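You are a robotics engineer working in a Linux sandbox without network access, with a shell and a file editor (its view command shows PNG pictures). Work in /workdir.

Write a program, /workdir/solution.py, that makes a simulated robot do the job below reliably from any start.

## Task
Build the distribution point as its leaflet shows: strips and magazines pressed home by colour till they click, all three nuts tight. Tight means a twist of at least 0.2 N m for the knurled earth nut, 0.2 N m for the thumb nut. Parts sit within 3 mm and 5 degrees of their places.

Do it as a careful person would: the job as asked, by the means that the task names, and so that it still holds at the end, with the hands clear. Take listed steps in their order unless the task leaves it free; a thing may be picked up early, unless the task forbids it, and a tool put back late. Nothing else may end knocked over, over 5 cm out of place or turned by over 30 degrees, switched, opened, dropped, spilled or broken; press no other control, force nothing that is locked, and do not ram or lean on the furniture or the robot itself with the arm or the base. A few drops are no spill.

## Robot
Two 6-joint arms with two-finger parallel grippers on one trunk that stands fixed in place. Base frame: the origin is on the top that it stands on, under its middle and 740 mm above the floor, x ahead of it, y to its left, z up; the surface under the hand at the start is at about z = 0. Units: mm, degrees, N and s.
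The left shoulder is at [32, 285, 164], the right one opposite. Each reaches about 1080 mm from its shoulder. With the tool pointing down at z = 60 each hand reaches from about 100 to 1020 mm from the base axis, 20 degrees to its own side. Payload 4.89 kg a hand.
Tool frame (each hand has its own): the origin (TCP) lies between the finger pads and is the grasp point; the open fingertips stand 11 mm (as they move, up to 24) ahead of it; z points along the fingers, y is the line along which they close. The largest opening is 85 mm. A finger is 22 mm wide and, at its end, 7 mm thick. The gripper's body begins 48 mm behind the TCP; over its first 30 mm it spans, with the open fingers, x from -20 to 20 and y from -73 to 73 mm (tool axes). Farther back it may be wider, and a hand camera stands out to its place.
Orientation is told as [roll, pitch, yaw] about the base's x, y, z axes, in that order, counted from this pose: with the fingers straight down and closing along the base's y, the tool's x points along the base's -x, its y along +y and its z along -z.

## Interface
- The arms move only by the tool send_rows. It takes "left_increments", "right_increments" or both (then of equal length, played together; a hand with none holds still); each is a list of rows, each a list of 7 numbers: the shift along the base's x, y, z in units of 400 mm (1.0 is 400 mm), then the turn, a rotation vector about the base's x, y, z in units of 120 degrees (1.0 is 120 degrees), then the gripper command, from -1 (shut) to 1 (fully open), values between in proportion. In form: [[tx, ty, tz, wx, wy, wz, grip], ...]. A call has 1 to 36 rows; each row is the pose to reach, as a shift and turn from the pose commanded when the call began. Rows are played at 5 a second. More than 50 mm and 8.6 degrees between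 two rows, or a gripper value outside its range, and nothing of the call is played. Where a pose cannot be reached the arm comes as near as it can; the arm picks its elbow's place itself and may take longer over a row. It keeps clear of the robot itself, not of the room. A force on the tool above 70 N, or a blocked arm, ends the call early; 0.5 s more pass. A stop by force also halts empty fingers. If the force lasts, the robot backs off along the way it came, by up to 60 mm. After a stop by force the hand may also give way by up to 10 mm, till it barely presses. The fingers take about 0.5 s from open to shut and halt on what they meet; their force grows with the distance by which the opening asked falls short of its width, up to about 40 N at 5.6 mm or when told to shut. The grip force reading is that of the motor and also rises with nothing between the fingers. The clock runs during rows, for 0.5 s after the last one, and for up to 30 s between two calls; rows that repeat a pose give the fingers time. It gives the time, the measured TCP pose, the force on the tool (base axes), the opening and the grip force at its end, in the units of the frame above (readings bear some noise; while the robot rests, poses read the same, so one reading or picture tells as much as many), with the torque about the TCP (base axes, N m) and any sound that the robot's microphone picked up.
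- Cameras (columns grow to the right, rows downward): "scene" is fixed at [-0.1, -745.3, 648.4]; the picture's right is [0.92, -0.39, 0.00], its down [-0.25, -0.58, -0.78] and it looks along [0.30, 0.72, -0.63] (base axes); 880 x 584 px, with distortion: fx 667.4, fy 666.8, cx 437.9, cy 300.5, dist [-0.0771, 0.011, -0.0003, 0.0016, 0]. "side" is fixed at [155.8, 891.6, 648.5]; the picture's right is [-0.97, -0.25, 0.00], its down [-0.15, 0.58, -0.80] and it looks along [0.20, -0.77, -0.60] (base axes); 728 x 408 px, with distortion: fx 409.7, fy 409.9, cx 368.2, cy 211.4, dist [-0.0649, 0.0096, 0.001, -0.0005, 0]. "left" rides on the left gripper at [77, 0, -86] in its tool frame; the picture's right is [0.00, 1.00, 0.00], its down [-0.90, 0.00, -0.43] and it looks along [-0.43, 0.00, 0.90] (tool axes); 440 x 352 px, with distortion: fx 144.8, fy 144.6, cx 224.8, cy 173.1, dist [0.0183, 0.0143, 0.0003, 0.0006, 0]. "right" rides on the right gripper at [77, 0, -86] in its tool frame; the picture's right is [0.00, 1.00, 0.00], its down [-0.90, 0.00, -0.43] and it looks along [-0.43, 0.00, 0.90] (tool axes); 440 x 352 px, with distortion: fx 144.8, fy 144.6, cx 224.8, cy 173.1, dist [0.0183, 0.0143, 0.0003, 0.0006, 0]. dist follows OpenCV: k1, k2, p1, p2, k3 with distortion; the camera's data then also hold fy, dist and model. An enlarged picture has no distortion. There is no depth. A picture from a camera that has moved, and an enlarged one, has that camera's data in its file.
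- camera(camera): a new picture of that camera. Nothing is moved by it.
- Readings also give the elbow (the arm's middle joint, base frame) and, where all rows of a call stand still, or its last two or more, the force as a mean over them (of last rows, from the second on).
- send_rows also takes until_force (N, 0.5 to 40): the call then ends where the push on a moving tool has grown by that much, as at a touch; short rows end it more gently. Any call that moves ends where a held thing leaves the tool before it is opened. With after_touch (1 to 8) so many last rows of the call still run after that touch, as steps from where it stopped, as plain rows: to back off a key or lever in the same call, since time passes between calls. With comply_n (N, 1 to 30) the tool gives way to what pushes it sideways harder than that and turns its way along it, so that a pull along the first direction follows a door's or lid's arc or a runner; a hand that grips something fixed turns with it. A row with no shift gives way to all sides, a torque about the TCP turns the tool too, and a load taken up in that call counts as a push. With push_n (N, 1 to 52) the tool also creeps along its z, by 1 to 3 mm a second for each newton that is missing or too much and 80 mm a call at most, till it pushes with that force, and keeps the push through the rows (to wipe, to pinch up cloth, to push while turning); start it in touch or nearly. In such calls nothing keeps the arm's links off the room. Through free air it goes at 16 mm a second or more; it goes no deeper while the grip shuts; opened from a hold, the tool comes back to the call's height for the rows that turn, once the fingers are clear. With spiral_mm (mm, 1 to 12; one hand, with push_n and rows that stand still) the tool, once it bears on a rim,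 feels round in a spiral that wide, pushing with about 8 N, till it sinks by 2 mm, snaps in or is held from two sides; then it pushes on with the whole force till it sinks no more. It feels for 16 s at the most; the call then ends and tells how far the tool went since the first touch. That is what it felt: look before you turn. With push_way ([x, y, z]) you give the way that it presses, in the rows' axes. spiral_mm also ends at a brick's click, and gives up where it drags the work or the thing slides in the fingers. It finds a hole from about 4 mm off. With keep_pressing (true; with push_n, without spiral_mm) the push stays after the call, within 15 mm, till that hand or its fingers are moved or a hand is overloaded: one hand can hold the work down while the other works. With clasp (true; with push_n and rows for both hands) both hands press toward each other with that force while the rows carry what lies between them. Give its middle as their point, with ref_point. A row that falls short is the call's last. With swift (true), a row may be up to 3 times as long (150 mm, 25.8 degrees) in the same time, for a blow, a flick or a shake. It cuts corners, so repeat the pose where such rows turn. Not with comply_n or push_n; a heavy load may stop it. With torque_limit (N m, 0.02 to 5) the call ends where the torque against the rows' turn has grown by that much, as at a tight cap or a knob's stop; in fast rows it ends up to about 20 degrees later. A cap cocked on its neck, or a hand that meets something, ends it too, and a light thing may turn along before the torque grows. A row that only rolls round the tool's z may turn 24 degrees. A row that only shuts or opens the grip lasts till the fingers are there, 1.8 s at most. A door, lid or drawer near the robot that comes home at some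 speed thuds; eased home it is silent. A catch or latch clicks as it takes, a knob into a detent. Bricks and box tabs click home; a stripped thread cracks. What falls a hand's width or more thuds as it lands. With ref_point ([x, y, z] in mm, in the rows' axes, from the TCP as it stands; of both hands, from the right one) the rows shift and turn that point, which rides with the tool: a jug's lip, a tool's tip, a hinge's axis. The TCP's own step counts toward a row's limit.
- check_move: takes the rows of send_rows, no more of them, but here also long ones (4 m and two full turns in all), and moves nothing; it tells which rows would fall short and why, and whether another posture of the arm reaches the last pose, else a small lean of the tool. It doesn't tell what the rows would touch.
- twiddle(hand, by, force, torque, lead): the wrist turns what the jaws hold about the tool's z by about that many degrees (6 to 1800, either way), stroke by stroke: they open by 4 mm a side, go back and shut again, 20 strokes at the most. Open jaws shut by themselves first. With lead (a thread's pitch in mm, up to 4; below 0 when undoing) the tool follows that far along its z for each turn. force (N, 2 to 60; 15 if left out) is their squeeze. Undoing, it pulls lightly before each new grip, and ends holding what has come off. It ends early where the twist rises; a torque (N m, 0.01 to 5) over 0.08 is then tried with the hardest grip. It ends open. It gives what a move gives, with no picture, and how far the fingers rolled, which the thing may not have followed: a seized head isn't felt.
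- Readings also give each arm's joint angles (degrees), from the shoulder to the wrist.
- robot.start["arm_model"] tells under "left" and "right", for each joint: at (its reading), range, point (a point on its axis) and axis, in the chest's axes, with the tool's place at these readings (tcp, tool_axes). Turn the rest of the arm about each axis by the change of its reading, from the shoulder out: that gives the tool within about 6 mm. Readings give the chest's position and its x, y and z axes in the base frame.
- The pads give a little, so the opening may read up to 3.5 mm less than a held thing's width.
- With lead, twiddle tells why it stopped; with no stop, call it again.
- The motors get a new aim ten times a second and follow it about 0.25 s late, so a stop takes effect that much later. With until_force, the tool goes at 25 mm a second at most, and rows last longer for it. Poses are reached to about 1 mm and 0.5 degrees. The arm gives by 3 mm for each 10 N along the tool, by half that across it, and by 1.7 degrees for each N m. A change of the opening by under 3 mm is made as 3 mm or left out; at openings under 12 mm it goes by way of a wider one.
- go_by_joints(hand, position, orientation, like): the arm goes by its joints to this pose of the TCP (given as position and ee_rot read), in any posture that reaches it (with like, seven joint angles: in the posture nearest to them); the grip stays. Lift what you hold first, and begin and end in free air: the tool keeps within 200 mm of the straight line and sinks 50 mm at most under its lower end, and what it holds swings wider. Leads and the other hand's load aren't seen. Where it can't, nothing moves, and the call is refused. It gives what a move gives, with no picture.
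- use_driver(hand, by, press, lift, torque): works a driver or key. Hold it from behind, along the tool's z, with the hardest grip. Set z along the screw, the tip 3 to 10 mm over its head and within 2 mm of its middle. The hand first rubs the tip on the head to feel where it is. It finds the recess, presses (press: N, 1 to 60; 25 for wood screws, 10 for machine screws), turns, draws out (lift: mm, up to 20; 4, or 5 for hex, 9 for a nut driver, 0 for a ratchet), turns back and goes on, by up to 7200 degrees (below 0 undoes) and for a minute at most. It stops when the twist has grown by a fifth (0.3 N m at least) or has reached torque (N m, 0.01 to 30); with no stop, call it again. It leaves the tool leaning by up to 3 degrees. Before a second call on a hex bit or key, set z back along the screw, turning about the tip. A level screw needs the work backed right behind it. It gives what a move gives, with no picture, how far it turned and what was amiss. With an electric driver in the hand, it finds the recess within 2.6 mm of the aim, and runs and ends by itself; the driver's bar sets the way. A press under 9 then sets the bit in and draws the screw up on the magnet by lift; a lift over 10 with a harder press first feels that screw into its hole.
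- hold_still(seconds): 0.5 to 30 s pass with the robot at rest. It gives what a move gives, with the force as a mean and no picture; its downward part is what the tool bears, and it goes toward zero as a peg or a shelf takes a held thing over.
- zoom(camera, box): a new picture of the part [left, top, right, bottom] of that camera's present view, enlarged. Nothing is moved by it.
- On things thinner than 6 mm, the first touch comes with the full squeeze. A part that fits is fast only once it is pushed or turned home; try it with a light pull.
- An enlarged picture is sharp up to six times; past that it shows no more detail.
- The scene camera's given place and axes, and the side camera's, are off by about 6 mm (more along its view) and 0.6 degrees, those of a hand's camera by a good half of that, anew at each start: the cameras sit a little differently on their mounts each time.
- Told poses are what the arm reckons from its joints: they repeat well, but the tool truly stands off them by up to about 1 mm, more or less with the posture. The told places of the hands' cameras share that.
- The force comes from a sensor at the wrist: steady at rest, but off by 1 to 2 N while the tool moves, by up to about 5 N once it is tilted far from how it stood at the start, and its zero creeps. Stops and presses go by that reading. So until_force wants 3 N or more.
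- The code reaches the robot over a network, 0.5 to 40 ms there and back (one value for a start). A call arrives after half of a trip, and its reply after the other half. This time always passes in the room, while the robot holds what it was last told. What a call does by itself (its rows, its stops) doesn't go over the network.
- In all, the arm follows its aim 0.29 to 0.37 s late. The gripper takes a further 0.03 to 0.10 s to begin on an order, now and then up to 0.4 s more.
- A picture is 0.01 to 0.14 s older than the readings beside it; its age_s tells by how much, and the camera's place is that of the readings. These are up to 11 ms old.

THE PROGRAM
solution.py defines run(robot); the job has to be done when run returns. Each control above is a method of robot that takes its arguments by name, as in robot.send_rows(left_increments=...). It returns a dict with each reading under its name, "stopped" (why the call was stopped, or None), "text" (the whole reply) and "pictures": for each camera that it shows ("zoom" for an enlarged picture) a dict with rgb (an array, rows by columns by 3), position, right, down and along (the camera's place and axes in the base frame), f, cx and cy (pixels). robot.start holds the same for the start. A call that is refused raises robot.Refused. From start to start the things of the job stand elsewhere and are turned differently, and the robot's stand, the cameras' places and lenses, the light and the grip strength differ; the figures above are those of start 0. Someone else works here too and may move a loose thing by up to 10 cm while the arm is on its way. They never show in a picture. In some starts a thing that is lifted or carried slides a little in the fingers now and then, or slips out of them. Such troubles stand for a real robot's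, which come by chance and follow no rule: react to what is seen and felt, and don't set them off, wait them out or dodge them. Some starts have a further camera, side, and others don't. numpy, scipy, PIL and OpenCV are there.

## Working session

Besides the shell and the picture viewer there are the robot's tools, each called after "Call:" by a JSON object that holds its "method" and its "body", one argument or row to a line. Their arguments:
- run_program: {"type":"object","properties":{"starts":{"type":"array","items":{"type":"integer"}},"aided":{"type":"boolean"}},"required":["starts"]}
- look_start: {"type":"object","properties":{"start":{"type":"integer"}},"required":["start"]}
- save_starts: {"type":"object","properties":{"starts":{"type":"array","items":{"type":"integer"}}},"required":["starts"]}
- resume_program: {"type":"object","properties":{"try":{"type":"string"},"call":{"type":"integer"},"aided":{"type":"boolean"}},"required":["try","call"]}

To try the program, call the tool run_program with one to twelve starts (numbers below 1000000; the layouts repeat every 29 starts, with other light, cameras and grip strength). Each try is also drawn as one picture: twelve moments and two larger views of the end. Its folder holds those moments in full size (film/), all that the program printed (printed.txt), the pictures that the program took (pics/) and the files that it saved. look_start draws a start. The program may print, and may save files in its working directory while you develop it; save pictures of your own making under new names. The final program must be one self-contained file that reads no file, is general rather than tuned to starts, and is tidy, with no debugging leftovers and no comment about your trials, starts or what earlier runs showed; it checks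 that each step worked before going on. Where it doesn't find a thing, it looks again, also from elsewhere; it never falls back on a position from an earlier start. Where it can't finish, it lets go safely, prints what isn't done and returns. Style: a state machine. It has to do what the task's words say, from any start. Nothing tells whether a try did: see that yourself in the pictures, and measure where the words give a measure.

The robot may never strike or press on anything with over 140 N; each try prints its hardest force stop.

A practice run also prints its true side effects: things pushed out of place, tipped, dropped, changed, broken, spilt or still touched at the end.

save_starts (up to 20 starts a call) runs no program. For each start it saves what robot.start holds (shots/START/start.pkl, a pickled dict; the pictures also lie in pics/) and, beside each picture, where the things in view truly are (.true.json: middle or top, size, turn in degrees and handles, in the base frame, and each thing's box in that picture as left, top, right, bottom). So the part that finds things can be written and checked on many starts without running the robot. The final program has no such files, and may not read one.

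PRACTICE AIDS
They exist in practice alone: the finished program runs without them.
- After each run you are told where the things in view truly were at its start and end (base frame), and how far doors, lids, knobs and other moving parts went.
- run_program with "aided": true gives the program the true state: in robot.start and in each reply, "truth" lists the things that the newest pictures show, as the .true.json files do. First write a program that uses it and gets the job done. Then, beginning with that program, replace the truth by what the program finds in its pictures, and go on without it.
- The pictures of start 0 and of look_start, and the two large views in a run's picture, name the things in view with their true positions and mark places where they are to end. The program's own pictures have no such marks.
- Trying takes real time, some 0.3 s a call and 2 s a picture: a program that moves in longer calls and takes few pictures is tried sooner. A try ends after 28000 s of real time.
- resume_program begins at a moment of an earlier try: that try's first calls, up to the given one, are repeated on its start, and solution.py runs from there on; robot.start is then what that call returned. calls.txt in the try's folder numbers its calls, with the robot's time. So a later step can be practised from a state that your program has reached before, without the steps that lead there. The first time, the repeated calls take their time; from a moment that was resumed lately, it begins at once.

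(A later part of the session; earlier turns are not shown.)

```bash
cd /workdir/dev; cat e_room.py
```

```text
# -------------------------------------------------------------------------------------------------- room

TABLE_X, TABLE_Y = np.arange(-100, 760, 5.0), np.arange(-1400, 1000, 5.0)
BACK_LEAN = math.radians(25)    # leaflets that stand at the back lean away at least this far
BACK_TOP = 270.0
WALL = 668.0                    # the arms stay before this x, behind which a wall may stand
AMPLE = 12.0                    # so much room to spare is as good as any
HOVER = 70.0                    # how far before a grip the hand stops to look
GAUGE = 14.0                    # how far over the case's first touch a part is lined up
STROKE = 180.0                  # how far the wrist rolls in one stroke on a nut
STRAY = 250.0                   # how far a part may be from where it was lost
LIKELY, SURE = 0.66, 0.8        # scores of a thing that is seen from afar
HOOKS = [(0, 73), *itertools.product((-84, 84), (-73, -30, 30, 73)), (-45, -73), (45, -73)]     # free spots by the case's walls
PARKS = [np.array([azimuth, 330.0, 520.0, 90.0, 90.0, 0.0]) for azimuth in (35, 80, 5, 120, 155)]


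class Way(typing.NamedTuple):
    """A way to pick a part up: by which arm, with which of its grips, and how far the fingers open for it."""
    arm: Arm
    number: int
    grip: np.ndarray
    opening: float
    merit: float = 0.0


class Room:
    """What is known of the table and the things on it, and how the arms can move among them."""

    def __init__(self, robot):
        self.arms = Arm(robot, "right"), Arm(robot, "left")
        self.case, self.parts = Thing("case", CASE, "grey"), make_parts()
        self.things = [self.case, *self.parts]
        self.cells = lattice(TABLE_X, TABLE_Y, [0.0])[:, :, 0]
        self.bare = np.zeros(self.cells.shape[:2], np.uint8)    # the table is known to be clear of anything else
        self.foot = np.full(len(TABLE_Y), 450.0)                # where that ends at the back, for each y
        self.bumps = []                                         # (arm, tool) where a move was blocked
        self.barred = []                                        # (arm, tool) that the robot refused for the present part

    def other(self, arm):
        return self.arms[arm is self.arms[0]]

    def placed(self):
        """The things that lie on the table or sit in the case, with their poses."""
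        if self.case.pose is not None:
            yield from ((part, self.case.pose @ part.seat) for part in self.parts if part.seated)
        yield from ((thing, thing.pose) for thing in self.things if thing.pose is not None)

    def ground(self, thing, at):
        """A level frame under the thing's middle: on the table, or on the floor of the case if it is in there."""
        frame, case = level_frame(thing, at), self.case
        inside = thing is not case and case.pose is not None and (np.abs(inv(case.pose) @ frame)[:2, 3] < case.size[:2] / 2).all()
        return shift(z=FLOOR * inside - frame[2, 3]) @ frame

    def settled(self, thing, at):
        """The nearest pose in which the thing lies flat on the ground."""
        up = nearest_axis(at[2, :3])
        return thing.aligned(at, up, Z, self.ground(thing, at)[:3, 3] + Z * abs(up @ thing.size) / 2)

    def lies_flat(self, thing):
        return np.less(gap(thing.pose, self.settled(thing, thing.pose)), (4, 5)).all()

    def footprint(self, thing, at, margin):
        """A map of the table's cells that lie within the margin of the thing."""
        corners = (apply(at, thing.solid.corners)[:, 1::-1] - (TABLE_Y[0], TABLE_X[0])) / 5
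        hull = cv2.convexHull(corners.round().astype(np.int32))
        cells = cv2.fillConvexPoly(np.zeros_like(self.bare), hull, 1)
        return cv2.polylines(cells, [hull], True, 1, 1 + round(margin / 2.5))

    def note_bare(self, cells):
        self.bare |= cells
        blocked = cv2.dilate(self.bare, np.ones((24, 1)), anchor=(0, 0)) == 0
        blocked[TABLE_X < 450], blocked[-1] = False, True
        self.foot = TABLE_X[blocked.argmax(0)]

    def sought(self):
        """The loose things whose places are not surely known."""
        held = [arm.part for arm in self.arms]
        return [thing for thing in self.things if not thing.seated and thing not in held and thing.score < SURE]

    def doubt_round(self, place):
        """The loose parts round a place where one was lost may have been moved by it."""
        for part in self.parts:
            if part.pose is not None and math.dist(part.pose[:2, 3], place) < STRAY:
                part.score = min(part.score, LIKELY)

    def may_hold(self, patch, x, y):
        """Whether a thing of this patch may lie there: on the table, and not where one as large is sure to be."""
        near = np.linalg.norm(self.cells[..., :2] - (x, y), axis=2) < patch[0] / 2 + 30
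        claims = [thing.block.distance(apply(inv(at), [(x, y, 5)]))[0] < 4 for thing, at in self.placed()
                  if thing.kind.patch >= patch and thing.score >= SURE]
        return self.bare[near].mean() > 0.15 and not any(claims)

    def shows_twin(self, part, eye, point):
        """Whether the line of sight through the point meets a fitted part that could be taken for this one."""
        twins = [(thing, inv(at)) for thing, at in self.placed() if thing.seated and thing.colour == part.colour == "black"]
        return any(thing.block.first_hit(apply(back, [eye]), apply(back, [2 * point - eye]), 2.0)[0][0] >= 0 for thing, back in twins)

    def landed(self, part, at, eye):
        """The pose after the part has come along the line of sight from the eye, till the table or a thing bears it."""
        way = unit(apply(at, part.middle) - eye)
        for distance in range(-70, 120, 2):
            rim = moved(part.rim, pose(at=way * distance) @ at)
            if min(rim[:, 2].min(), self.from_things(rim, part)) < -3:      # a thing that it only grazes does not
                break
        return pose(at=way * (distance - 4)) @ at

    def note_sighting(self, like, at, score):
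        """Takes it that a thing like this one lies there, unless a better or larger one is known to."""
        area = self.footprint(like, at, 0)
        rivals = [thing for thing in self.things if thing.pose is not None
                  and (self.footprint(thing, thing.pose, 0) & area).sum() > 0.5 * min(area.sum(), thing.size[0] * thing.size[1] / 25)]
        if any((thing.kind.patch, thing.score) > (like.kind.patch, score) for thing in rivals):
            return
        for thing in rivals:
            thing.pose, thing.score = None, 0.0
        twins = [thing for thing in self.sought() if (thing.kind, thing.colour) == (like.kind, like.colour) and thing.score < score]
        if twins:
            thing = min(twins, key=lambda twin: twin.score)
            thing.pose, thing.score = at, score
            self.note_bare(self.footprint(thing, at, 15))

    # room to spare

    def from_back(self, balls):
        """How far the balls are from the wall and from what stands before it."""
        x, y, z, radius = balls[balls[:, 0] + balls[:, 3] > self.foot.min() - 40].T[:, :, None]
        ahead = np.maximum((self.foot[::2] - x) * math.cos(BACK_LEAN) + z * math.sin(BACK_LEAN), z - BACK_TOP)
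        distance = np.minimum(np.hypot(np.maximum(ahead, 0), np.maximum(np.abs(y - TABLE_Y[::2]) - 5, 0)), WALL - x)
        return (distance - radius).min(initial=99.0)

    def from_things(self, balls, but):
        nearest = 99.0
        balls = balls[balls[:, 2] - balls[:, 3] < 150]
        for thing, at in self.placed():
            if thing is not but and len(balls):
                local = apply(inv(at), balls[:, :3])
                near = (np.abs(local - thing.middle) - thing.size / 2).max(1) - balls[:, 3] < 30
                if near.any():
                    nearest = min(nearest, (thing.block.distance(local[near]) - balls[near, 3]).min())
        return nearest

    def spare(self, arm, tool, opening, part=None, hold=None, other=None, careful=False):
        """The room to spare at a pose, up to AMPLE; below 0 the arm cannot be there.

        The part rides in the hand if its hold is given, and other holds the balls of the other arm.
        A careful move may bring the fingers close to things and the part into touch with them.
        """
        stance = arm.stance(tool)
        if arm.slack(stance) < 0:
            return arm.slack(stance) - 50
        inner, fore, wrist = arm.links(stance)
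        hand = moved(hand_balls(round(opening)), tool)
        load = moved(part.hull, tool @ hold) if part and hold is not None else hand[:0]
        outer = np.vstack([hand, load, wrist])
        low = np.vstack([hand, wrist]) if careful else outer
        things = min(self.from_things(low, part), 99 if careful else (low[:, 2] - low[:, 3]).min())
        gaps = [AMPLE, 2 * arm.slack(stance), 4 * (things - 0.5) if careful else things - 8,
                self.from_back(np.vstack([outer, fore])) - 6, ball_gap(np.vstack([outer, fore, inner]), TRUNK) - 10,
                ball_gap(wrist, inner) - 30, ball_gap(np.vstack([hand, load]), inner) - 19,
                ball_gap(np.vstack([hand[hand[:, 3] > 0], load]), fore) - 17]
        for poses, within in ((self.bumps, (45, 20)), (self.barred, (25, 10))):
            gaps += [-1.5 for whose, where in poses if whose is arm and np.less(gap(tool, where), within).all()]
        if other is not None:
            gaps.append(ball_gap(np.vstack([outer, fore, inner]), other) - 20)
        return min(gaps)

    def best_park(self, arm, tools):
        """Where the other arm can wait while this one goes to those poses, and the room between them."""
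        other = self.other(arm)
        balls = np.vstack([arm.body(tool, 40) for tool in tools])
        parks = [other.tool_pose(park) for park in PARKS]
        rooms = [min(AMPLE, ball_gap(balls, other.body(park, 50)) - 18) for park in parks]
        best = np.argmax([room + 5 * (room > 4 and gap(park, other.at)[0] < 20) for room, park in zip(rooms, parks)])
        return parks[best], rooms[best]

    def spare_for(self, arm, poses, part):
        """The least room for a careful step through (tool, opening, hold) poses, with the other arm parked."""
        least = AMPLE
        for tool, opening, hold in poses:
            least = min(least, self.spare(arm, tool, opening, part, hold, careful=True))
            if least < 0:
                return least
        return min(least, self.best_park(arm, [poses[0][0], poses[-1][0]])[1])

    # routes

    @staticmethod
    def routes(start, end, short):
        """Lists of stances that lead from one stance to another, the plainer ones first."""
        if short:
            yield [start, end]
        for height in (250, 330, 430, 560, 0):
            first, last = (np.r_[s[:2], max(s[2], height), s[3:]] for s in (start, end))
            yield [start, first, last, end]
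            for reach in (330, 240, 450):
                near, far = (np.r_[s[0], reach, s[2:]] for s in (first, last))
                yield [start, first, (near + far) / 2, last, end]
                yield [start, first, near, far, last, end]
                yield [start, near, far, last, end]
                yield [start, first, near, far, end]
        dice = np.random.default_rng(0)
        for _ in range(150):
            first, last = (s + dice.normal(0, (15, 110, 0, 10, 10, 25)) + (0, 0, dice.uniform(0, 250), 0, 0, 0)
                           for s in (start, end))
            yield [start, first, last, end]

    def travel(self, arm, goal, opening=None):
        """Takes the tool to the goal through free air, with the other arm where it stands."""
        other = self.other(arm)
        other_balls = np.vstack([other.body()] + [moved(other.part.hull, other.at @ other.hold)] if other.part else [other.body()])
        width = max(arm.opening, opening or 0)

        def spare(tool):
            return self.spare(arm, tool, width, arm.part, arm.hold, other_balls)

        least = min(0.0, spare(arm.at), spare(goal)) - 1
        refusals = 0
        for stances in self.routes(arm.stance(arm.at), arm.stance(goal), gap(arm.at, goal)[0] < 110):
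            if any(spare(arm.tool_pose(stance)) < least for stance in stances[1:-1]):
                continue
            path = [arm.tool_pose(stance) for stance in arm.sweep(stances)]
            if all(spare(tool) >= least for tool in path[::-1]):
                refused = arm.refusal(path)
                if refused is None:
                    return self.follow(arm, path, opening)
                refusals += 1
                self.barred.append((arm, refused if refusals < 8 else goal))
                if refusals == 8:
                    break
        raise Trouble(f"no free way was found for the {arm.side} arm")

    def require(self, arm, tools):
        """Makes sure that the robot will take the arm on to these poses, which are near it."""
        refused = arm.refusal(tools)
        if refused is not None:
            self.barred.append((arm, refused))
            raise Trouble(f"the {arm.side} arm would come too near the robot")

    def follow(self, arm, path, opening):
        """Plays a route; where something blocks it, the arm goes back a little and keeps away from there."""
        try:
            arm.follow(path, opening)
        except Trouble as trouble:
            if "blocked" in str(trouble) or "force" in str(trouble):
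                reached = int(np.argmin([np.dot(gap(arm.at, tool), (1, 6)) for tool in path]))
                self.bumps.append((arm, path[min(reached + 1, len(path) - 1)]))
                arm.slide(path[max(reached - 2, 0)])
            raise

    def make_way(self, arm, tools):
        """Parks the other arm clear of these poses."""
        other, park = self.other(arm), self.best_park(arm, tools)[0]
        if gap(other.at, park)[0] > 20:
            try:
                self.travel(other, park)
            except Trouble:
                self.travel(arm, arm.tool_pose(PARKS[0]))
                self.travel(other, park)

    def vantages(self, spot, height, wanted_yaw):
        """(arm, tool) for the poses from which a camera looks straight down on the spot, the best first."""
        options = []
        for arm, yaw in itertools.product(self.arms, range(0, 360, 45)):
            tool = on_table(*spot, yaw) @ shift(CAMERA[0, 3], 0, height) @ TOOL_DOWN
            room = self.spare(arm, tool, FULL_OPENING, arm.part, arm.hold)
            if room >= 0:
                sight = chain((*spot, 0), (*spot, height), 0, 12)
                room = min(room, self.best_park(arm, [tool])[1], ball_gap(sight, arm.links(arm.stance(tool))[0]) / 4 + 2)
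                cost = abs(wrap(yaw - wanted_yaw)) / 30 + arm.stance(tool)[1] / 150 + 6 * bool(arm.part)
                options.append((room - cost, arm, tool))
        return [option[1:] for option in sorted(options, key=lambda option: -option[0])]

    # grips

    def hover_over(self, arm, tool, part, hold):
        """A pose near the tool's in which the part hangs higher than the case, wherever that stands, and its room."""
        outward = unit((tool[:3, 3] - arm.column * arm.mirror) * (1, 1, 0))
        hovers = [pose(at=outward * aside + Z * (POST_TOP + 22 - part.seat[2, 3])) @ tool
                  for aside in ((0,) if part.kind is COVER else (0, -45, 45))]
        rooms = [self.spare_for(arm, [(hover, part.kind.width, hold)], part) for hover in hovers[:1]]
        rooms += [self.spare_for(arm, [(hover, part.kind.width, hold)], part) for hover in hovers[1:] if rooms[0] < 4]
        return hovers[np.argmax(rooms)], max(rooms)

    def seat_options(self, arm, part, hold):
        """(merit, yaw) for the ways round in which the arm can fit the part with this hold, the best first."""
        options = []
        for yaw in range(0, 360, 30 if part.kind is NUT else 180):
            tool = self.case.pose @ part.seat @ turn(Z, yaw) @ inv(hold)
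            poses = fitting_poses(part, tool, hold)
            rolls = [arm.stance(p[0])[5] for p in poses]
            room = self.spare_for(arm, poses, part) if np.abs(np.diff(rolls)).max() < 90 else -1
            if room >= 0:
                room = min(room, self.hover_over(arm, tool, part, hold)[1])
            if room >= 0:
                options.append((room - abs(rolls[0] - arm.stance(arm.at)[5]) / 90, yaw))
        return sorted(options, reverse=True)

    def is_roomy(self, part):
        """Whether an arm has room to fit the part without leaning far."""
        holds = [inv(part.grip(Z, lean=lean)) for lean in ((0,) if part.kind is NUT else (0, 30, -30))]
        return any(merit > 2 for hold in holds for arm in self.arms for merit, _ in self.seat_options(arm, part, hold))

    def best_pick(self, part, at, busy, setbacks, least=-math.inf):
        """The best way to pick the part up from that pose, or None if none has the least merit.

        busy is the arm that last worked; setbacks are counted by arm and by way.
        """
        up, options = nearest_axis(at[2, :3]), []
        for arm, (number, (cost, grip)), extra in itertools.product(self.arms, enumerate(part.grips(tuple(up))), (16, 9, 5.5)):
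            cost += (16 / extra) ** 2 - 1 + (arm is not busy) + 12 * setbacks[arm, number] + 3 * setbacks[arm]
            options.append((cost, Way(arm, number, grip, min(part.width(inv(grip)) + extra, FULL_OPENING))))
        best, seats = None, {}
        for cost, way in sorted(options, key=lambda option: option[0]):
            if least > AMPLE - cost - 2:
                break
            arm, tool, hold, back = way.arm, at @ way.grip, part.squared(inv(way.grip)), shift(z=-HOVER / 2)
            poses = [(tool, way.opening, None), (tool @ back, way.opening, None),
                     (shift(z=lift_of(part)) @ tool, part.width(hold), hold), (tool @ back @ back, way.opening, None)]
            room = self.spare_for(arm, poses, part)
            if room < 0:
                continue
            if up[2] > 0:
                if way[:2] not in seats:
                    seats[way[:2]] = self.seat_options(arm, part, hold)
                cost += 3 - min(3, seats[way[:2]][0][0]) if seats[way[:2]] else DETOUR
            sight = chain((tool @ CAMERA)[:3, 3], apply(at, part.middle), 0, 20)
            cost += 6 * (self.from_things(sight, part) < 0)
            cost += abs(arm.stance(tool)[5] - arm.stance(arm.at)[5]) / 120 + arm.stance(tool)[1] / 300
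            if room - cost > least:
                best, least = way._replace(merit=room - cost), room - cost
        return best

    def touches(self, thing, way):
        """Poses from which shut fingers can draw the thing that way: on a part's top, or behind the case's wall."""
        frame = level_frame(thing, thing.pose)
        offsets = [(0, 0), (0, 5), (0, -5), (thing.size[0] / 4, 0), (-thing.size[0] / 4, 0)]
        if thing is self.case:
            offsets = sorted(HOOKS, key=lambda hook: -unit(frame[:3, :2] @ hook) @ way)[:3]
        for offset in offsets:
            above, below = apply(inv(thing.pose) @ frame, [[(*offset, 50)], [(*offset, -50)]])
            top = 50 - 100 * np.nan_to_num(thing.block.first_hit(above, below)[1][0], posinf=0.5)
            yield from (frame @ shift(*offset, top + fingertip(0)) @ turn(Z, spin) @ TOOL_DOWN for spin in range(0, 360, 45))

    def drags(self, thing, distances):
        """(arm, tool, way) for the free ways to draw the thing along, the shortest first."""
        at = thing.pose
        for distance, yaw in itertools.product(distances, range(0, 360, 30)):
            way = turn(Z, heading(at) + yaw)[:3, 0] * distance
            steps = [pose(at=way * share) for share in np.linspace(0, 1, distance // 10 + 1)]
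            gaps = [self.from_things(moved(thing.rim, step @ at), thing) for step in steps]
            if min(gaps) > min(gaps[0], 2) - 1 and self.bare[self.footprint(thing, steps[-1] @ at, 15) > 0].mean() > 0.9:
                free = ((arm, tool, way) for tool in self.touches(thing, way) for arm in self.arms
                        if self.spare_for(arm, [(step @ tool, 0, None) for step in (*steps, shift(z=HOVER))], thing) > 2
                        and (thing is not self.case or self.spare(arm, shift(z=3) @ tool, 0, careful=True) > 2))
                yield from itertools.islice(free, 1)

    def best_shift(self):
        """The shortest of the ways to draw the case along that make most of its empty seats roomy, if any helps."""
        def roomy(way):
            self.case.pose = pose(at=way) @ start
            return sum(self.is_roomy(part) for part in self.parts if not part.done)

        start, drags = self.case.pose, [(None, None, 0 * Z), *self.drags(self.case, (30, 45))]
        best = max(drags, key=lambda drag: roomy(0.85 * drag[2]))
        self.case.pose = start
        return best if best[0] else None

    def best_drag(self, part, tries):
        """A way to draw the part along, if possible one that soon lets it be gripped; each further try takes another."""
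        useful, others = [], []
        for arm, tool, way in self.drags(part, (40, 70, 100)):
            if self.best_pick(part, pose(at=0.7 * way) @ part.pose, arm, collections.Counter(), -AMPLE):
                useful.append((arm, tool, way))
            else:
                others.insert(0, (arm, tool, way))
            if len(useful) > tries:
                break
        options = useful or others
        return options[tries % len(options)] if options else None

    def meetings(self, giver):
        """(merit, giver's tool, taker's grip) for ways to pass the giver's part on a quarter turn nearer to upright."""
        taker, part, hold = self.other(giver), giver.part, giver.hold
        held_at = inv(hold)[0, 3]
        along = held_at - math.copysign(HAND_GAP, held_at)
        side = nearest_axis(-hold[2, :3] * (0, 1, 1))
        across = -giver.mirror[1] * Y
        options = []
        for top, yaw, tilt, swing, x, y, z in itertools.product([(0, 1, 0), (0, -1, 0)] if side[2] else [(0, 0, 1)], (0, 180),
                                                                (45, 30, 60), (0, 25, -25), (330, 260), (0, -120, 120), (250, 330)):
            cost = abs(tilt - 45) / 10 + abs(swing) / 15 + (x != 330) + abs(y) / 100 + (z != 250)
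            options.append((cost, top, yaw, tilt, swing, x, y, z))
        found = []
        for cost, top, yaw, tilt, swing, x, y, z in sorted(options):
            sine, cosine = math.sin(math.radians(tilt)), math.cos(math.radians(tilt))
            new_side, new_top = Z * cosine - across * sine, Z * sine + across * cosine
            turned = np.c_[new_side, new_top, np.cross(new_side, new_top)] @ np.array([side, top, np.cross(side, top)])
            at = on_table(x, y, swing) @ pose(turned, z * Z)
            given, grip = at @ inv(hold), part.grip(top, yaw, along)
            taken, back = at @ grip, shift(z=-HOVER)
            giving, taking = part.width(hold) + 18, part.width(inv(grip)) + 20
            apart = ball_gap(giver.body(given, giving), taker.body(taken, taking))
            room = min(self.spare(giver, given, giving, part, hold), self.spare(giver, given @ back, giving), 4 * apart,
                       self.spare(taker, taken, taking, part, inv(grip)), self.spare(taker, taken @ back, taking))
            if room >= 0:
                cost += abs(taker.stance(taken)[5]) / 120 + 5 * (top[2] and not self.seat_options(taker, part, inv(grip)))
                found.append((room - cost, given, grip))
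            if len(found) == 6:
                break
        return sorted(found, key=lambda option: -option[0])

    def free_spots(self, arm, tries):
        """Poses in which the arm can set its part down with room round it; each further try begins elsewhere."""
        part, hold = arm.part, arm.hold
        taken = np.bitwise_or.reduce([self.footprint(thing, at, 10) for thing, at in self.placed()])
        free = self.bare & ~taken & (self.cells[..., 0] > 120) & (self.cells[..., 0] < self.foot - 30)
        spots = self.cells[::8, ::8][free[::8, ::8] > 0]
        wanted, opening = (330, (0, -150, 150)[tries % 3], 0), min(part.width(hold) + 12, FULL_OPENING)
        for x, y, _ in sorted(spots, key=lambda spot: np.linalg.norm(spot - wanted)):
            for yaw in np.roll((0, 180, 90, 270, 45, 225, 135, 315), tries):
                at = on_table(x, y, yaw) @ part.resting(part.rest_in(hold))
                tool = at @ inv(hold)
                poses = [(tool, opening, hold), (tool @ shift(z=-HOVER), opening, None), (shift(z=lift_of(part)) @ tool, opening, hold)]
                if free[self.footprint(part, at, 20) > 0].all() and self.spare_for(arm, poses, part) > 3:
                    yield at

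    def best_spot(self, arm, tries):
        """A free spot for the arm's part, if possible one from which it can well be picked up for its next step."""
        best, least = None, AMPLE - DETOUR
        for count, at in enumerate(self.free_spots(arm, tries)):
            way = self.best_pick(arm.part, at, arm, collections.Counter(), least)
            if way or best is None:
                best, least = at, way.merit + 2 if way else least
            if least > -5 or count > (20 if at[2, 2] > 0.5 or least > AMPLE - DETOUR else 200):
                break
        if best is None:
            raise Trouble("no free spot was found for it")
        return best


def level_frame(thing, at):
    """An upright frame at the thing's middle, with x along its length."""
    return pose(turn(Z, heading(at))[:3, :3], apply(at, thing.middle))


def fitting_poses(part, tool, hold):
    """(tool, opening, hold) for the poses that the hand goes through as it fits a part with the tool there."""
    strokes = [(tool @ turn(Z, roll), 38, None) for roll in np.linspace(-10, STROKE + 3, 7) if part.kind is NUT]
    return [(shift(z=z) @ tool, part.kind.width, hold) for z in (part.kind.entry + GAUGE, 0)] + strokes


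def lift_of(part):
    """How far a part is raised straight up before it is carried."""
    return 25.0 if part.kind is COVER else HOVER
```

```bash
cd /workdir/dev; cat g_job.py
```

```text
# --------------------------------------------------------------------------------------------------- job

TORQUE = 0.3                    # N m, for every nut
PITCH = 1.0                     # of the threads
TOUCH = 6.0                     # a force that tells of a touch
HOME = 2.0                      # how far over its seat a part may read when it is home
PATIENCE = 150                  # states that one part may take before the job is given up


class Job:
    """The state machine: each state is a method that does one step, checks it, and returns the next state."""

    def __init__(self, robot):
        self.robot, self.room = robot, Room(robot)
        self.eyes, self.case = Eyes(robot, self.room), self.room.case
        self.arm, self.part = self.room.arms[0], self.room.parts[0]
        self.way, self.yaw = None, 0.0          # how the part is gripped, and which way round it goes in
        self.setbacks = collections.Counter()   # with the present part: in all, with its hold, by arm, by way, by the case
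        self.states = 0                         # that it has taken

    def run(self):
        state = self.begin
        while state:
            self.states += 1
            try:
                state = state() if self.states < PATIENCE else self.give_up()
            except (Trouble, self.robot.Refused) as trouble:
                print(f"{self.part.name}: {trouble}")
                self.note_setback()
                state = self.recover

    def note_setback(self):
        self.setbacks.update(["all", "hold"])
        if self.way:
            self.setbacks.update([self.arm, self.way[:2], (self.arm, "yaw", self.yaw)])

    # what to do next

    def begin(self):
        """Raises both hands over everything."""
        for arm in self.room.arms:
            arm.slide(shift(z=max(0.0, 420 - arm.at[2, 3])) @ arm.at, FULL_OPENING, step=45)
        return self.choose

    def choose(self):
        """Goes on with the first part that is not done, from where it is."""
        part = next((part for part in self.room.parts if not part.done), None)
        if part is None:
            return self.finish
        if part is not self.part:
            self.part, self.way, self.setbacks, self.states = part, None, collections.Counter(), 0
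            self.room.barred.clear()
        if self.case.pose is None:
            return self.find
        if part.seated:
            return self.check
        if self.arm.part:
            return self.carry if part.can_go_in(self.arm.hold) else self.hand_over if part.kind.snaps else self.put_down
        if part.pose is None:
            return self.find
        return self.approach if self.setbacks["case"] > 2 or self.room.is_roomy(part) else self.shift_case

    def find(self):
        """Looks where the missing thing was last, then over the whole table, then closer and from other sides."""
        missing = self.case if self.case.pose is None else self.part
        rounds = [[((245, y), 480, 0) for y in (-100, -350, 150, 400, -600, -850)]]
        rounds += [[((x, y), 330, yaw)] for y in (-100, -350, 150, -600, 400, -850) for x, yaw in ((120, 90), (420, -90))]
        if missing.last_place is not None:
            self.room.doubt_round(missing.last_place)
            yaws = 135 * (self.setbacks["all"] - 1 + np.arange(3))
            rounds[:0] = [[(missing.last_place, height, yaw)] for height, yaw in zip((300, 240, 240), yaws)]
        for stations in rounds:
            for spot, height, yaw in stations:
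                arm = self.room.sought() and self.visit(spot, height, yaw)
                if arm:
                    self.eyes.scan(arm, missing)
            if missing.pose is not None:
                return self.choose
        print(f"the {missing.name} was not found")
        return self.give_up

    def visit(self, spot, height, yaw):
        """Takes a camera over the spot; gives its arm, or None if neither gets there."""
        for arm, tool in self.room.vantages(spot, height, yaw)[:3]:
            with contextlib.suppress(Trouble):
                self.room.make_way(arm, [tool])
                self.room.travel(arm, tool, None if arm.part else FULL_OPENING)
                if not arm.calibrated:
                    self.eyes.calibrate(arm)
                return arm
        return None

    # picking up

    def grip_pose(self):
        return self.part.pose @ self.way.grip

    def approach(self):
        """Takes a hand over the part and measures it from there."""
        part = self.part
        self.way = self.room.best_pick(part, part.pose, self.arm, self.setbacks)
        if self.way is None:
            return self.drag
        arm = self.arm = self.way.arm
        tool = self.grip_pose()
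        hover = tool @ shift(z=-HOVER)
        self.room.make_way(arm, [tool, hover])
        self.ready_camera(arm)
        self.room.travel(arm, hover, self.way.opening)
        self.eyes.measure_lying(arm, part, 12, faces=True)
        if np.greater(gap(tool, self.grip_pose()), (7, 10)).any():
            return self.approach
        self.room.require(arm, [self.grip_pose()])
        return self.grip

    def drag(self):
        """Draws a part that the fingers cannot get round into the open."""
        drag = self.room.best_drag(self.part, self.setbacks["all"])
        if drag is None:
            self.part.lose(self.part.pose)
            raise Trouble("no way to grip or shift it was found")
        self.draw(self.part, *drag)
        return self.choose

    def shift_case(self):
        """Draws the case a little aside, where it stands so near the robot that no hand has room at the seat."""
        drag = self.room.best_shift()
        self.setbacks["case"] += 1 if drag else 3
        if drag:
            self.draw(self.case, *drag)
        return self.choose

    def draw(self, thing, arm, tool, way):
        """Sets the shut fingertips on the thing and draws it that way, if it lies where it was thought to."""
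        self.arm, planned = arm, thing.pose
        self.room.make_way(arm, [tool, shift(z=HOVER) @ tool, pose(at=way) @ tool])
        self.ready_camera(arm)
        self.room.travel(arm, shift(z=HOVER) @ tool, 0)
        self.eyes.measure_lying(arm, thing, 12, faces=thing is self.part)
        if np.greater(gap(planned, thing.pose), (3, 6)).any():
            return
        arm.engaged = True
        arm.slide(shift(z=HOVER / 2) @ tool)
        if not arm.feel((0, 0, -HOVER / 2 - 12), TOUCH):
            raise Trouble("the fingertips did not touch it")
        arm.send(arm.line(pose(at=way) @ arm.at, 6), push_n=TOUCH)
        thing.pose = pose(at=way) @ thing.pose
        thing.last_place = apply(thing.pose, thing.middle)[:2]
        self.withdraw(arm, 0)
        self.note_setback()
        self.eyes.measure_lying(arm, thing, 12, faces=thing is self.part)

    def ready_camera(self, arm):
        """Calibrates the arm's camera if the survey did not."""
        for park in PARKS:
            if not arm.calibrated:
                self.room.travel(arm, arm.tool_pose(park), FULL_OPENING)
                self.eyes.calibrate(arm)

    def grip(self):
        """Feels down round the part, looks once more, shuts the fingers and lifts it."""
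        arm, part = self.arm, self.part
        arm.engaged = True
        arm.slide(self.grip_pose() @ shift(z=-HOVER * 0.6))
        self.reach_in(arm, self.grip_pose())
        self.eyes.measure_lying(arm, part, 4.5)
        arm.send([self.grip_pose()] * 2, until_force=TOUCH)
        flat = self.room.lies_flat(part)
        self.take(arm, part.pose)
        if part.is_over(self.case.pose, arm.at @ arm.hold):
            self.yaw = heading(inv(self.case.pose) @ arm.at @ arm.hold)
            return self.press
        if not flat and arm.feel((0, 0, 30), 3 * TOUCH):
            raise Trouble("it is caught under something")
        arm.slide(shift(z=lift_of(part)) @ arm.at)
        arm.engaged = False
        self.eyes.measure_hold(arm)
        return self.choose

    def reach_in(self, arm, tool):
        if arm.feel(tool[:3, 3] - arm.at[:3, 3], TOUCH):
            raise Trouble("the open fingers met something")
        if gap(arm.at, tool)[0] > 3:
            raise Trouble("the hand did not get to it")

    def take(self, arm, at):
        """Shuts the fingers on the part, which has that pose."""
        hold = self.part.squared(inv(arm.at) @ at)
        arm.set_fingers(0)
        if abs(arm.opening - self.part.width(hold)) > 4:
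            raise Trouble(f"the fingers shut to {arm.opening} mm, which is not its width")
        arm.part, arm.hold = self.part, hold
        self.part.pose, self.setbacks["hold"] = None, 0
        self.eyes.learn_hold(arm)

    def hand_over(self):
        """Passes a long part that is not held by its top to the other hand, which takes it a quarter turn nearer to that."""
        giver, part = self.arm, self.part
        taker, meetings = self.room.other(giver), self.room.meetings(giver)
        if not meetings:
            self.note_setback()
            return self.put_down
        _, given, grip = meetings[self.setbacks["all"] % len(meetings)]
        self.room.make_way(giver, [given])
        self.ready_camera(taker)
        self.room.travel(giver, given)
        self.eyes.measure_hold(giver)
        self.room.travel(taker, giver.at @ giver.hold @ grip @ shift(z=-HOVER), part.width(inv(grip)) + 20)
        taker.engaged = True
        taker.slide(self.eyes.measure_offered(taker) @ grip @ shift(z=-HOVER * 0.6))
        self.reach_in(taker, self.eyes.measure_offered(taker) @ grip)
        self.take(taker, self.eyes.measure_offered(taker))
        self.arm, giver.part = taker, None
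        giver.engaged, taker.engaged = True, False
        self.withdraw(giver, 18)
        self.eyes.measure_hold(taker)
        return self.choose

    def put_down(self):
        """Takes the part over a free spot of the table, as nearly upright as its hold allows, to be gripped anew."""
        arm = self.arm
        tool = self.room.best_spot(arm, self.setbacks["all"]) @ inv(arm.hold)
        hover = shift(z=lift_of(self.part)) @ tool
        self.room.make_way(arm, [tool, hover])
        self.room.travel(arm, hover)
        self.room.require(arm, [tool])
        return self.let_go

    def let_go(self):
        """Lowers the part till it touches, and opens the fingers."""
        arm, part = self.arm, self.part
        arm.engaged = True
        arm.feel((0, 0, -apply(arm.at @ arm.hold, part.hull[:, :3])[:, 2].min() - 12), TOUCH)
        arm.part, part.pose = None, self.room.settled(part, arm.at @ arm.hold)
        self.withdraw(arm, 10)
        return self.choose

    def withdraw(self, arm, extra):
        """Opens the fingers by so much more and draws the empty hand back."""
        if extra:
            arm.set_fingers(arm.opening + extra)
        arm.feel(-arm.at[:3, 2] * HOVER * 0.5, 2 * TOUCH)
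        arm.slide(arm.at @ shift(z=-HOVER * 0.5))
        arm.engaged = False

    # fitting

    def seat_pose(self):
        """The tool's pose with the held part at its seat."""
        return self.case.pose @ self.part.seat @ turn(Z, self.yaw) @ inv(self.arm.hold)

    def height(self):
        """How far over its seat the held part is."""
        return self.arm.at[2, 3] - self.seat_pose()[2, 3]

    def carry(self):
        """Takes the part high over its seat, and measures the case and the hold from there."""
        arm, part = self.arm, self.part
        options = self.room.seat_options(arm, part, arm.hold)
        if not options or self.setbacks["hold"] > 2:
            self.note_setback()
            return self.put_down
        self.yaw = max((merit - 4 * self.setbacks[arm, "yaw", yaw], yaw) for merit, yaw in options)[1]
        tool = self.seat_pose()
        hover = self.room.hover_over(arm, tool, part, arm.hold)[0]
        self.room.make_way(arm, [tool, hover])
        self.room.travel(arm, hover)
        self.eyes.measure_lying(arm, self.case, 9)
        self.eyes.measure_hold(arm)
        if np.greater(gap(tool, self.seat_pose()), (7, 5)).any():
            return self.carry
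        self.room.require(arm, [step[0] for step in fitting_poses(part, shift(z=-3) @ self.seat_pose(), arm.hold)])
        return self.line_up

    def line_up(self):
        """Lowers the part till it hangs just over the case, and lines it up there by sight."""
        arm, over = self.arm, shift(z=self.part.kind.entry + GAUGE)
        if np.linalg.norm((arm.at - self.seat_pose())[:2, 3]) > 20:
            self.room.travel(arm, over @ self.seat_pose())
        arm.engaged = True
        arm.slide(shift(z=max(0.0, self.height() - over[2, 3]) / 2) @ over @ self.seat_pose())
        arm.slide(over @ self.seat_pose())
        for _ in range(4):
            self.eyes.measure_hold(arm)
            self.eyes.measure_seat(arm)
            distance, angle = gap(arm.at, over @ self.seat_pose())
            arm.slide(over @ self.seat_pose())
            if distance < 1.0 and angle < 0.7:
                return self.press
        raise Trouble("it could not be lined up")

    def press(self):
        """Feels the part down into its seat, and presses it home."""
        arm, kind = self.arm, self.part.kind
        sounds = self.sink(TOUCH)
        if self.height() > kind.inside:
            sounds += self.sink(2 * TOUCH)
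        if self.height() > kind.inside:
            sounds += arm.send([arm.at] * 2, push_n=10, spiral_mm=3, push_way=[0, 0, -1])["text"]
        if self.height() > kind.inside:
            raise Trouble(f"it stays {self.height():.1f} mm over its seat")
        if kind is NUT:
            return self.tighten
        sounds += self.sink(kind.push)
        if kind.snaps and "snap" not in sounds:
            sounds += self.sink(kind.push + 6)
        caught = "snap" in sounds or arm.feel((0, 0, 5), TOUCH, 1) if kind.snaps else self.height() > -2 * HOME
        if self.height() > HOME or not caught:
            raise Trouble(f"it did not go home, and is {self.height():.1f} mm over its seat")
        return self.release

    def sink(self, force):
        """Lowers the part till it meets the force; gives the reply's text, which tells of sounds."""
        self.arm.feel((0, 0, -self.height() - 4 - 0.35 * force), force)
        return self.arm.reply["text"]

    def tighten(self):
        """Runs the nut down its thread till the twist reaches the torque."""
        arm, part = self.arm, self.part
        held_at, hold = arm.at @ arm.hold, inv(part.grip(Z))
        self.yaw = heading(inv(self.case.pose) @ arm.at @ hold)
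        start = pose(self.case.pose[:3, :3], held_at[:3, 3]) @ turn(Z, self.yaw) @ inv(hold)
        if np.greater(gap(arm.at, start), (1.5, 2.0)).any():
            arm.set_fingers(arm.opening + 12)
            arm.swing(start)
        arm.part, arm.hold, part.seated = None, hold, True
        stopped = arm.twiddle(by=1080, force=15, torque=TORQUE, lead=PITCH)["stopped"]
        while not stopped and self.height() > -5:
            arm.swing(shift(z=arm.at[2, 3] - start[2, 3]) @ start)
            stopped = arm.twiddle(by=1080, force=15, torque=TORQUE, lead=PITCH)["stopped"]
        part.tight = "torque asked" in (stopped or "")
        if not part.tight:
            raise Trouble(f"it did not get tight: {stopped or 'it turns on and on'}")
        self.withdraw(arm, 0)
        return self.check

    def release(self):
        arm, part = self.arm, self.part
        arm.part, part.seated = None, True
        self.withdraw(arm, 3.4 if part.kind is MAGAZINE else 8)
        return self.check

    def check(self):
        """Looks whether the part sits at its seat now that the hand has let go."""
        arm, part = self.arm, self.part
        if np.linalg.norm((arm.at - self.case.pose @ part.seat)[:3, 3]) > 220:
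            arm = self.visit((self.case.pose @ part.seat)[:2, 3], 200, 0) or arm
        self.eyes.measure_lying(arm, self.case, 9)
        seat, at = self.case.pose @ part.seat, self.eyes.measure_seated(arm, part)
        if at is None:
            part.seated = False
            part.lose(seat)
            raise Trouble("it is not at its seat")
        distance, angle = gap(seat, at)
        if distance > 2.8 or angle > 4 or part.kind is NUT and not part.tight:
            part.seated, part.pose = False, at
            raise Trouble(f"it sits {distance:.1f} mm and {angle:.1f} degrees off its seat")
        part.done = True
        self.case.take_in(part)
        print(f"{part.name}: done")
        return self.choose

    # ending

    def recover(self):
        """Finds out what the hands hold, and takes them back into free air."""
        reply = self.robot.hold_still(seconds=0.5)
        for arm in self.room.arms:
            arm.read(reply)
            arm.at = arm.measured
            if arm.part and arm.opening < arm.part.width(arm.hold) - 6:
                arm.part.lose(arm.at @ arm.hold)
                arm.part = None
        for arm in self.room.arms:
            if arm.engaged and not arm.part:
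                self.withdraw(arm, 8 if arm.grip == -1 else 0)
            elif arm.engaged and arm.feel((0, 0, 40), 2 * TOUCH):
                return self.release
            arm.engaged = False
        return self.choose

    def give_up(self):
        """Sets down what is held, and tells what is not done."""
        print("not done:", ", ".join(part.name for part in self.room.parts if not part.done))
        self.states = 0
        for step in (self.recover, self.put_down, self.let_go):
            with contextlib.suppress(Trouble, self.robot.Refused):
                if step == self.recover or self.arm.part:
                    step()
        return self.finish

    def finish(self):
        """Takes the hands clear."""
        for arm in self.room.arms:
            with contextlib.suppress(Trouble, self.robot.Refused):
                if arm.at[2, 3] < 250:
                    self.room.travel(arm, arm.tool_pose(PARKS[0]))


def run(robot):
    Job(robot).run()
```

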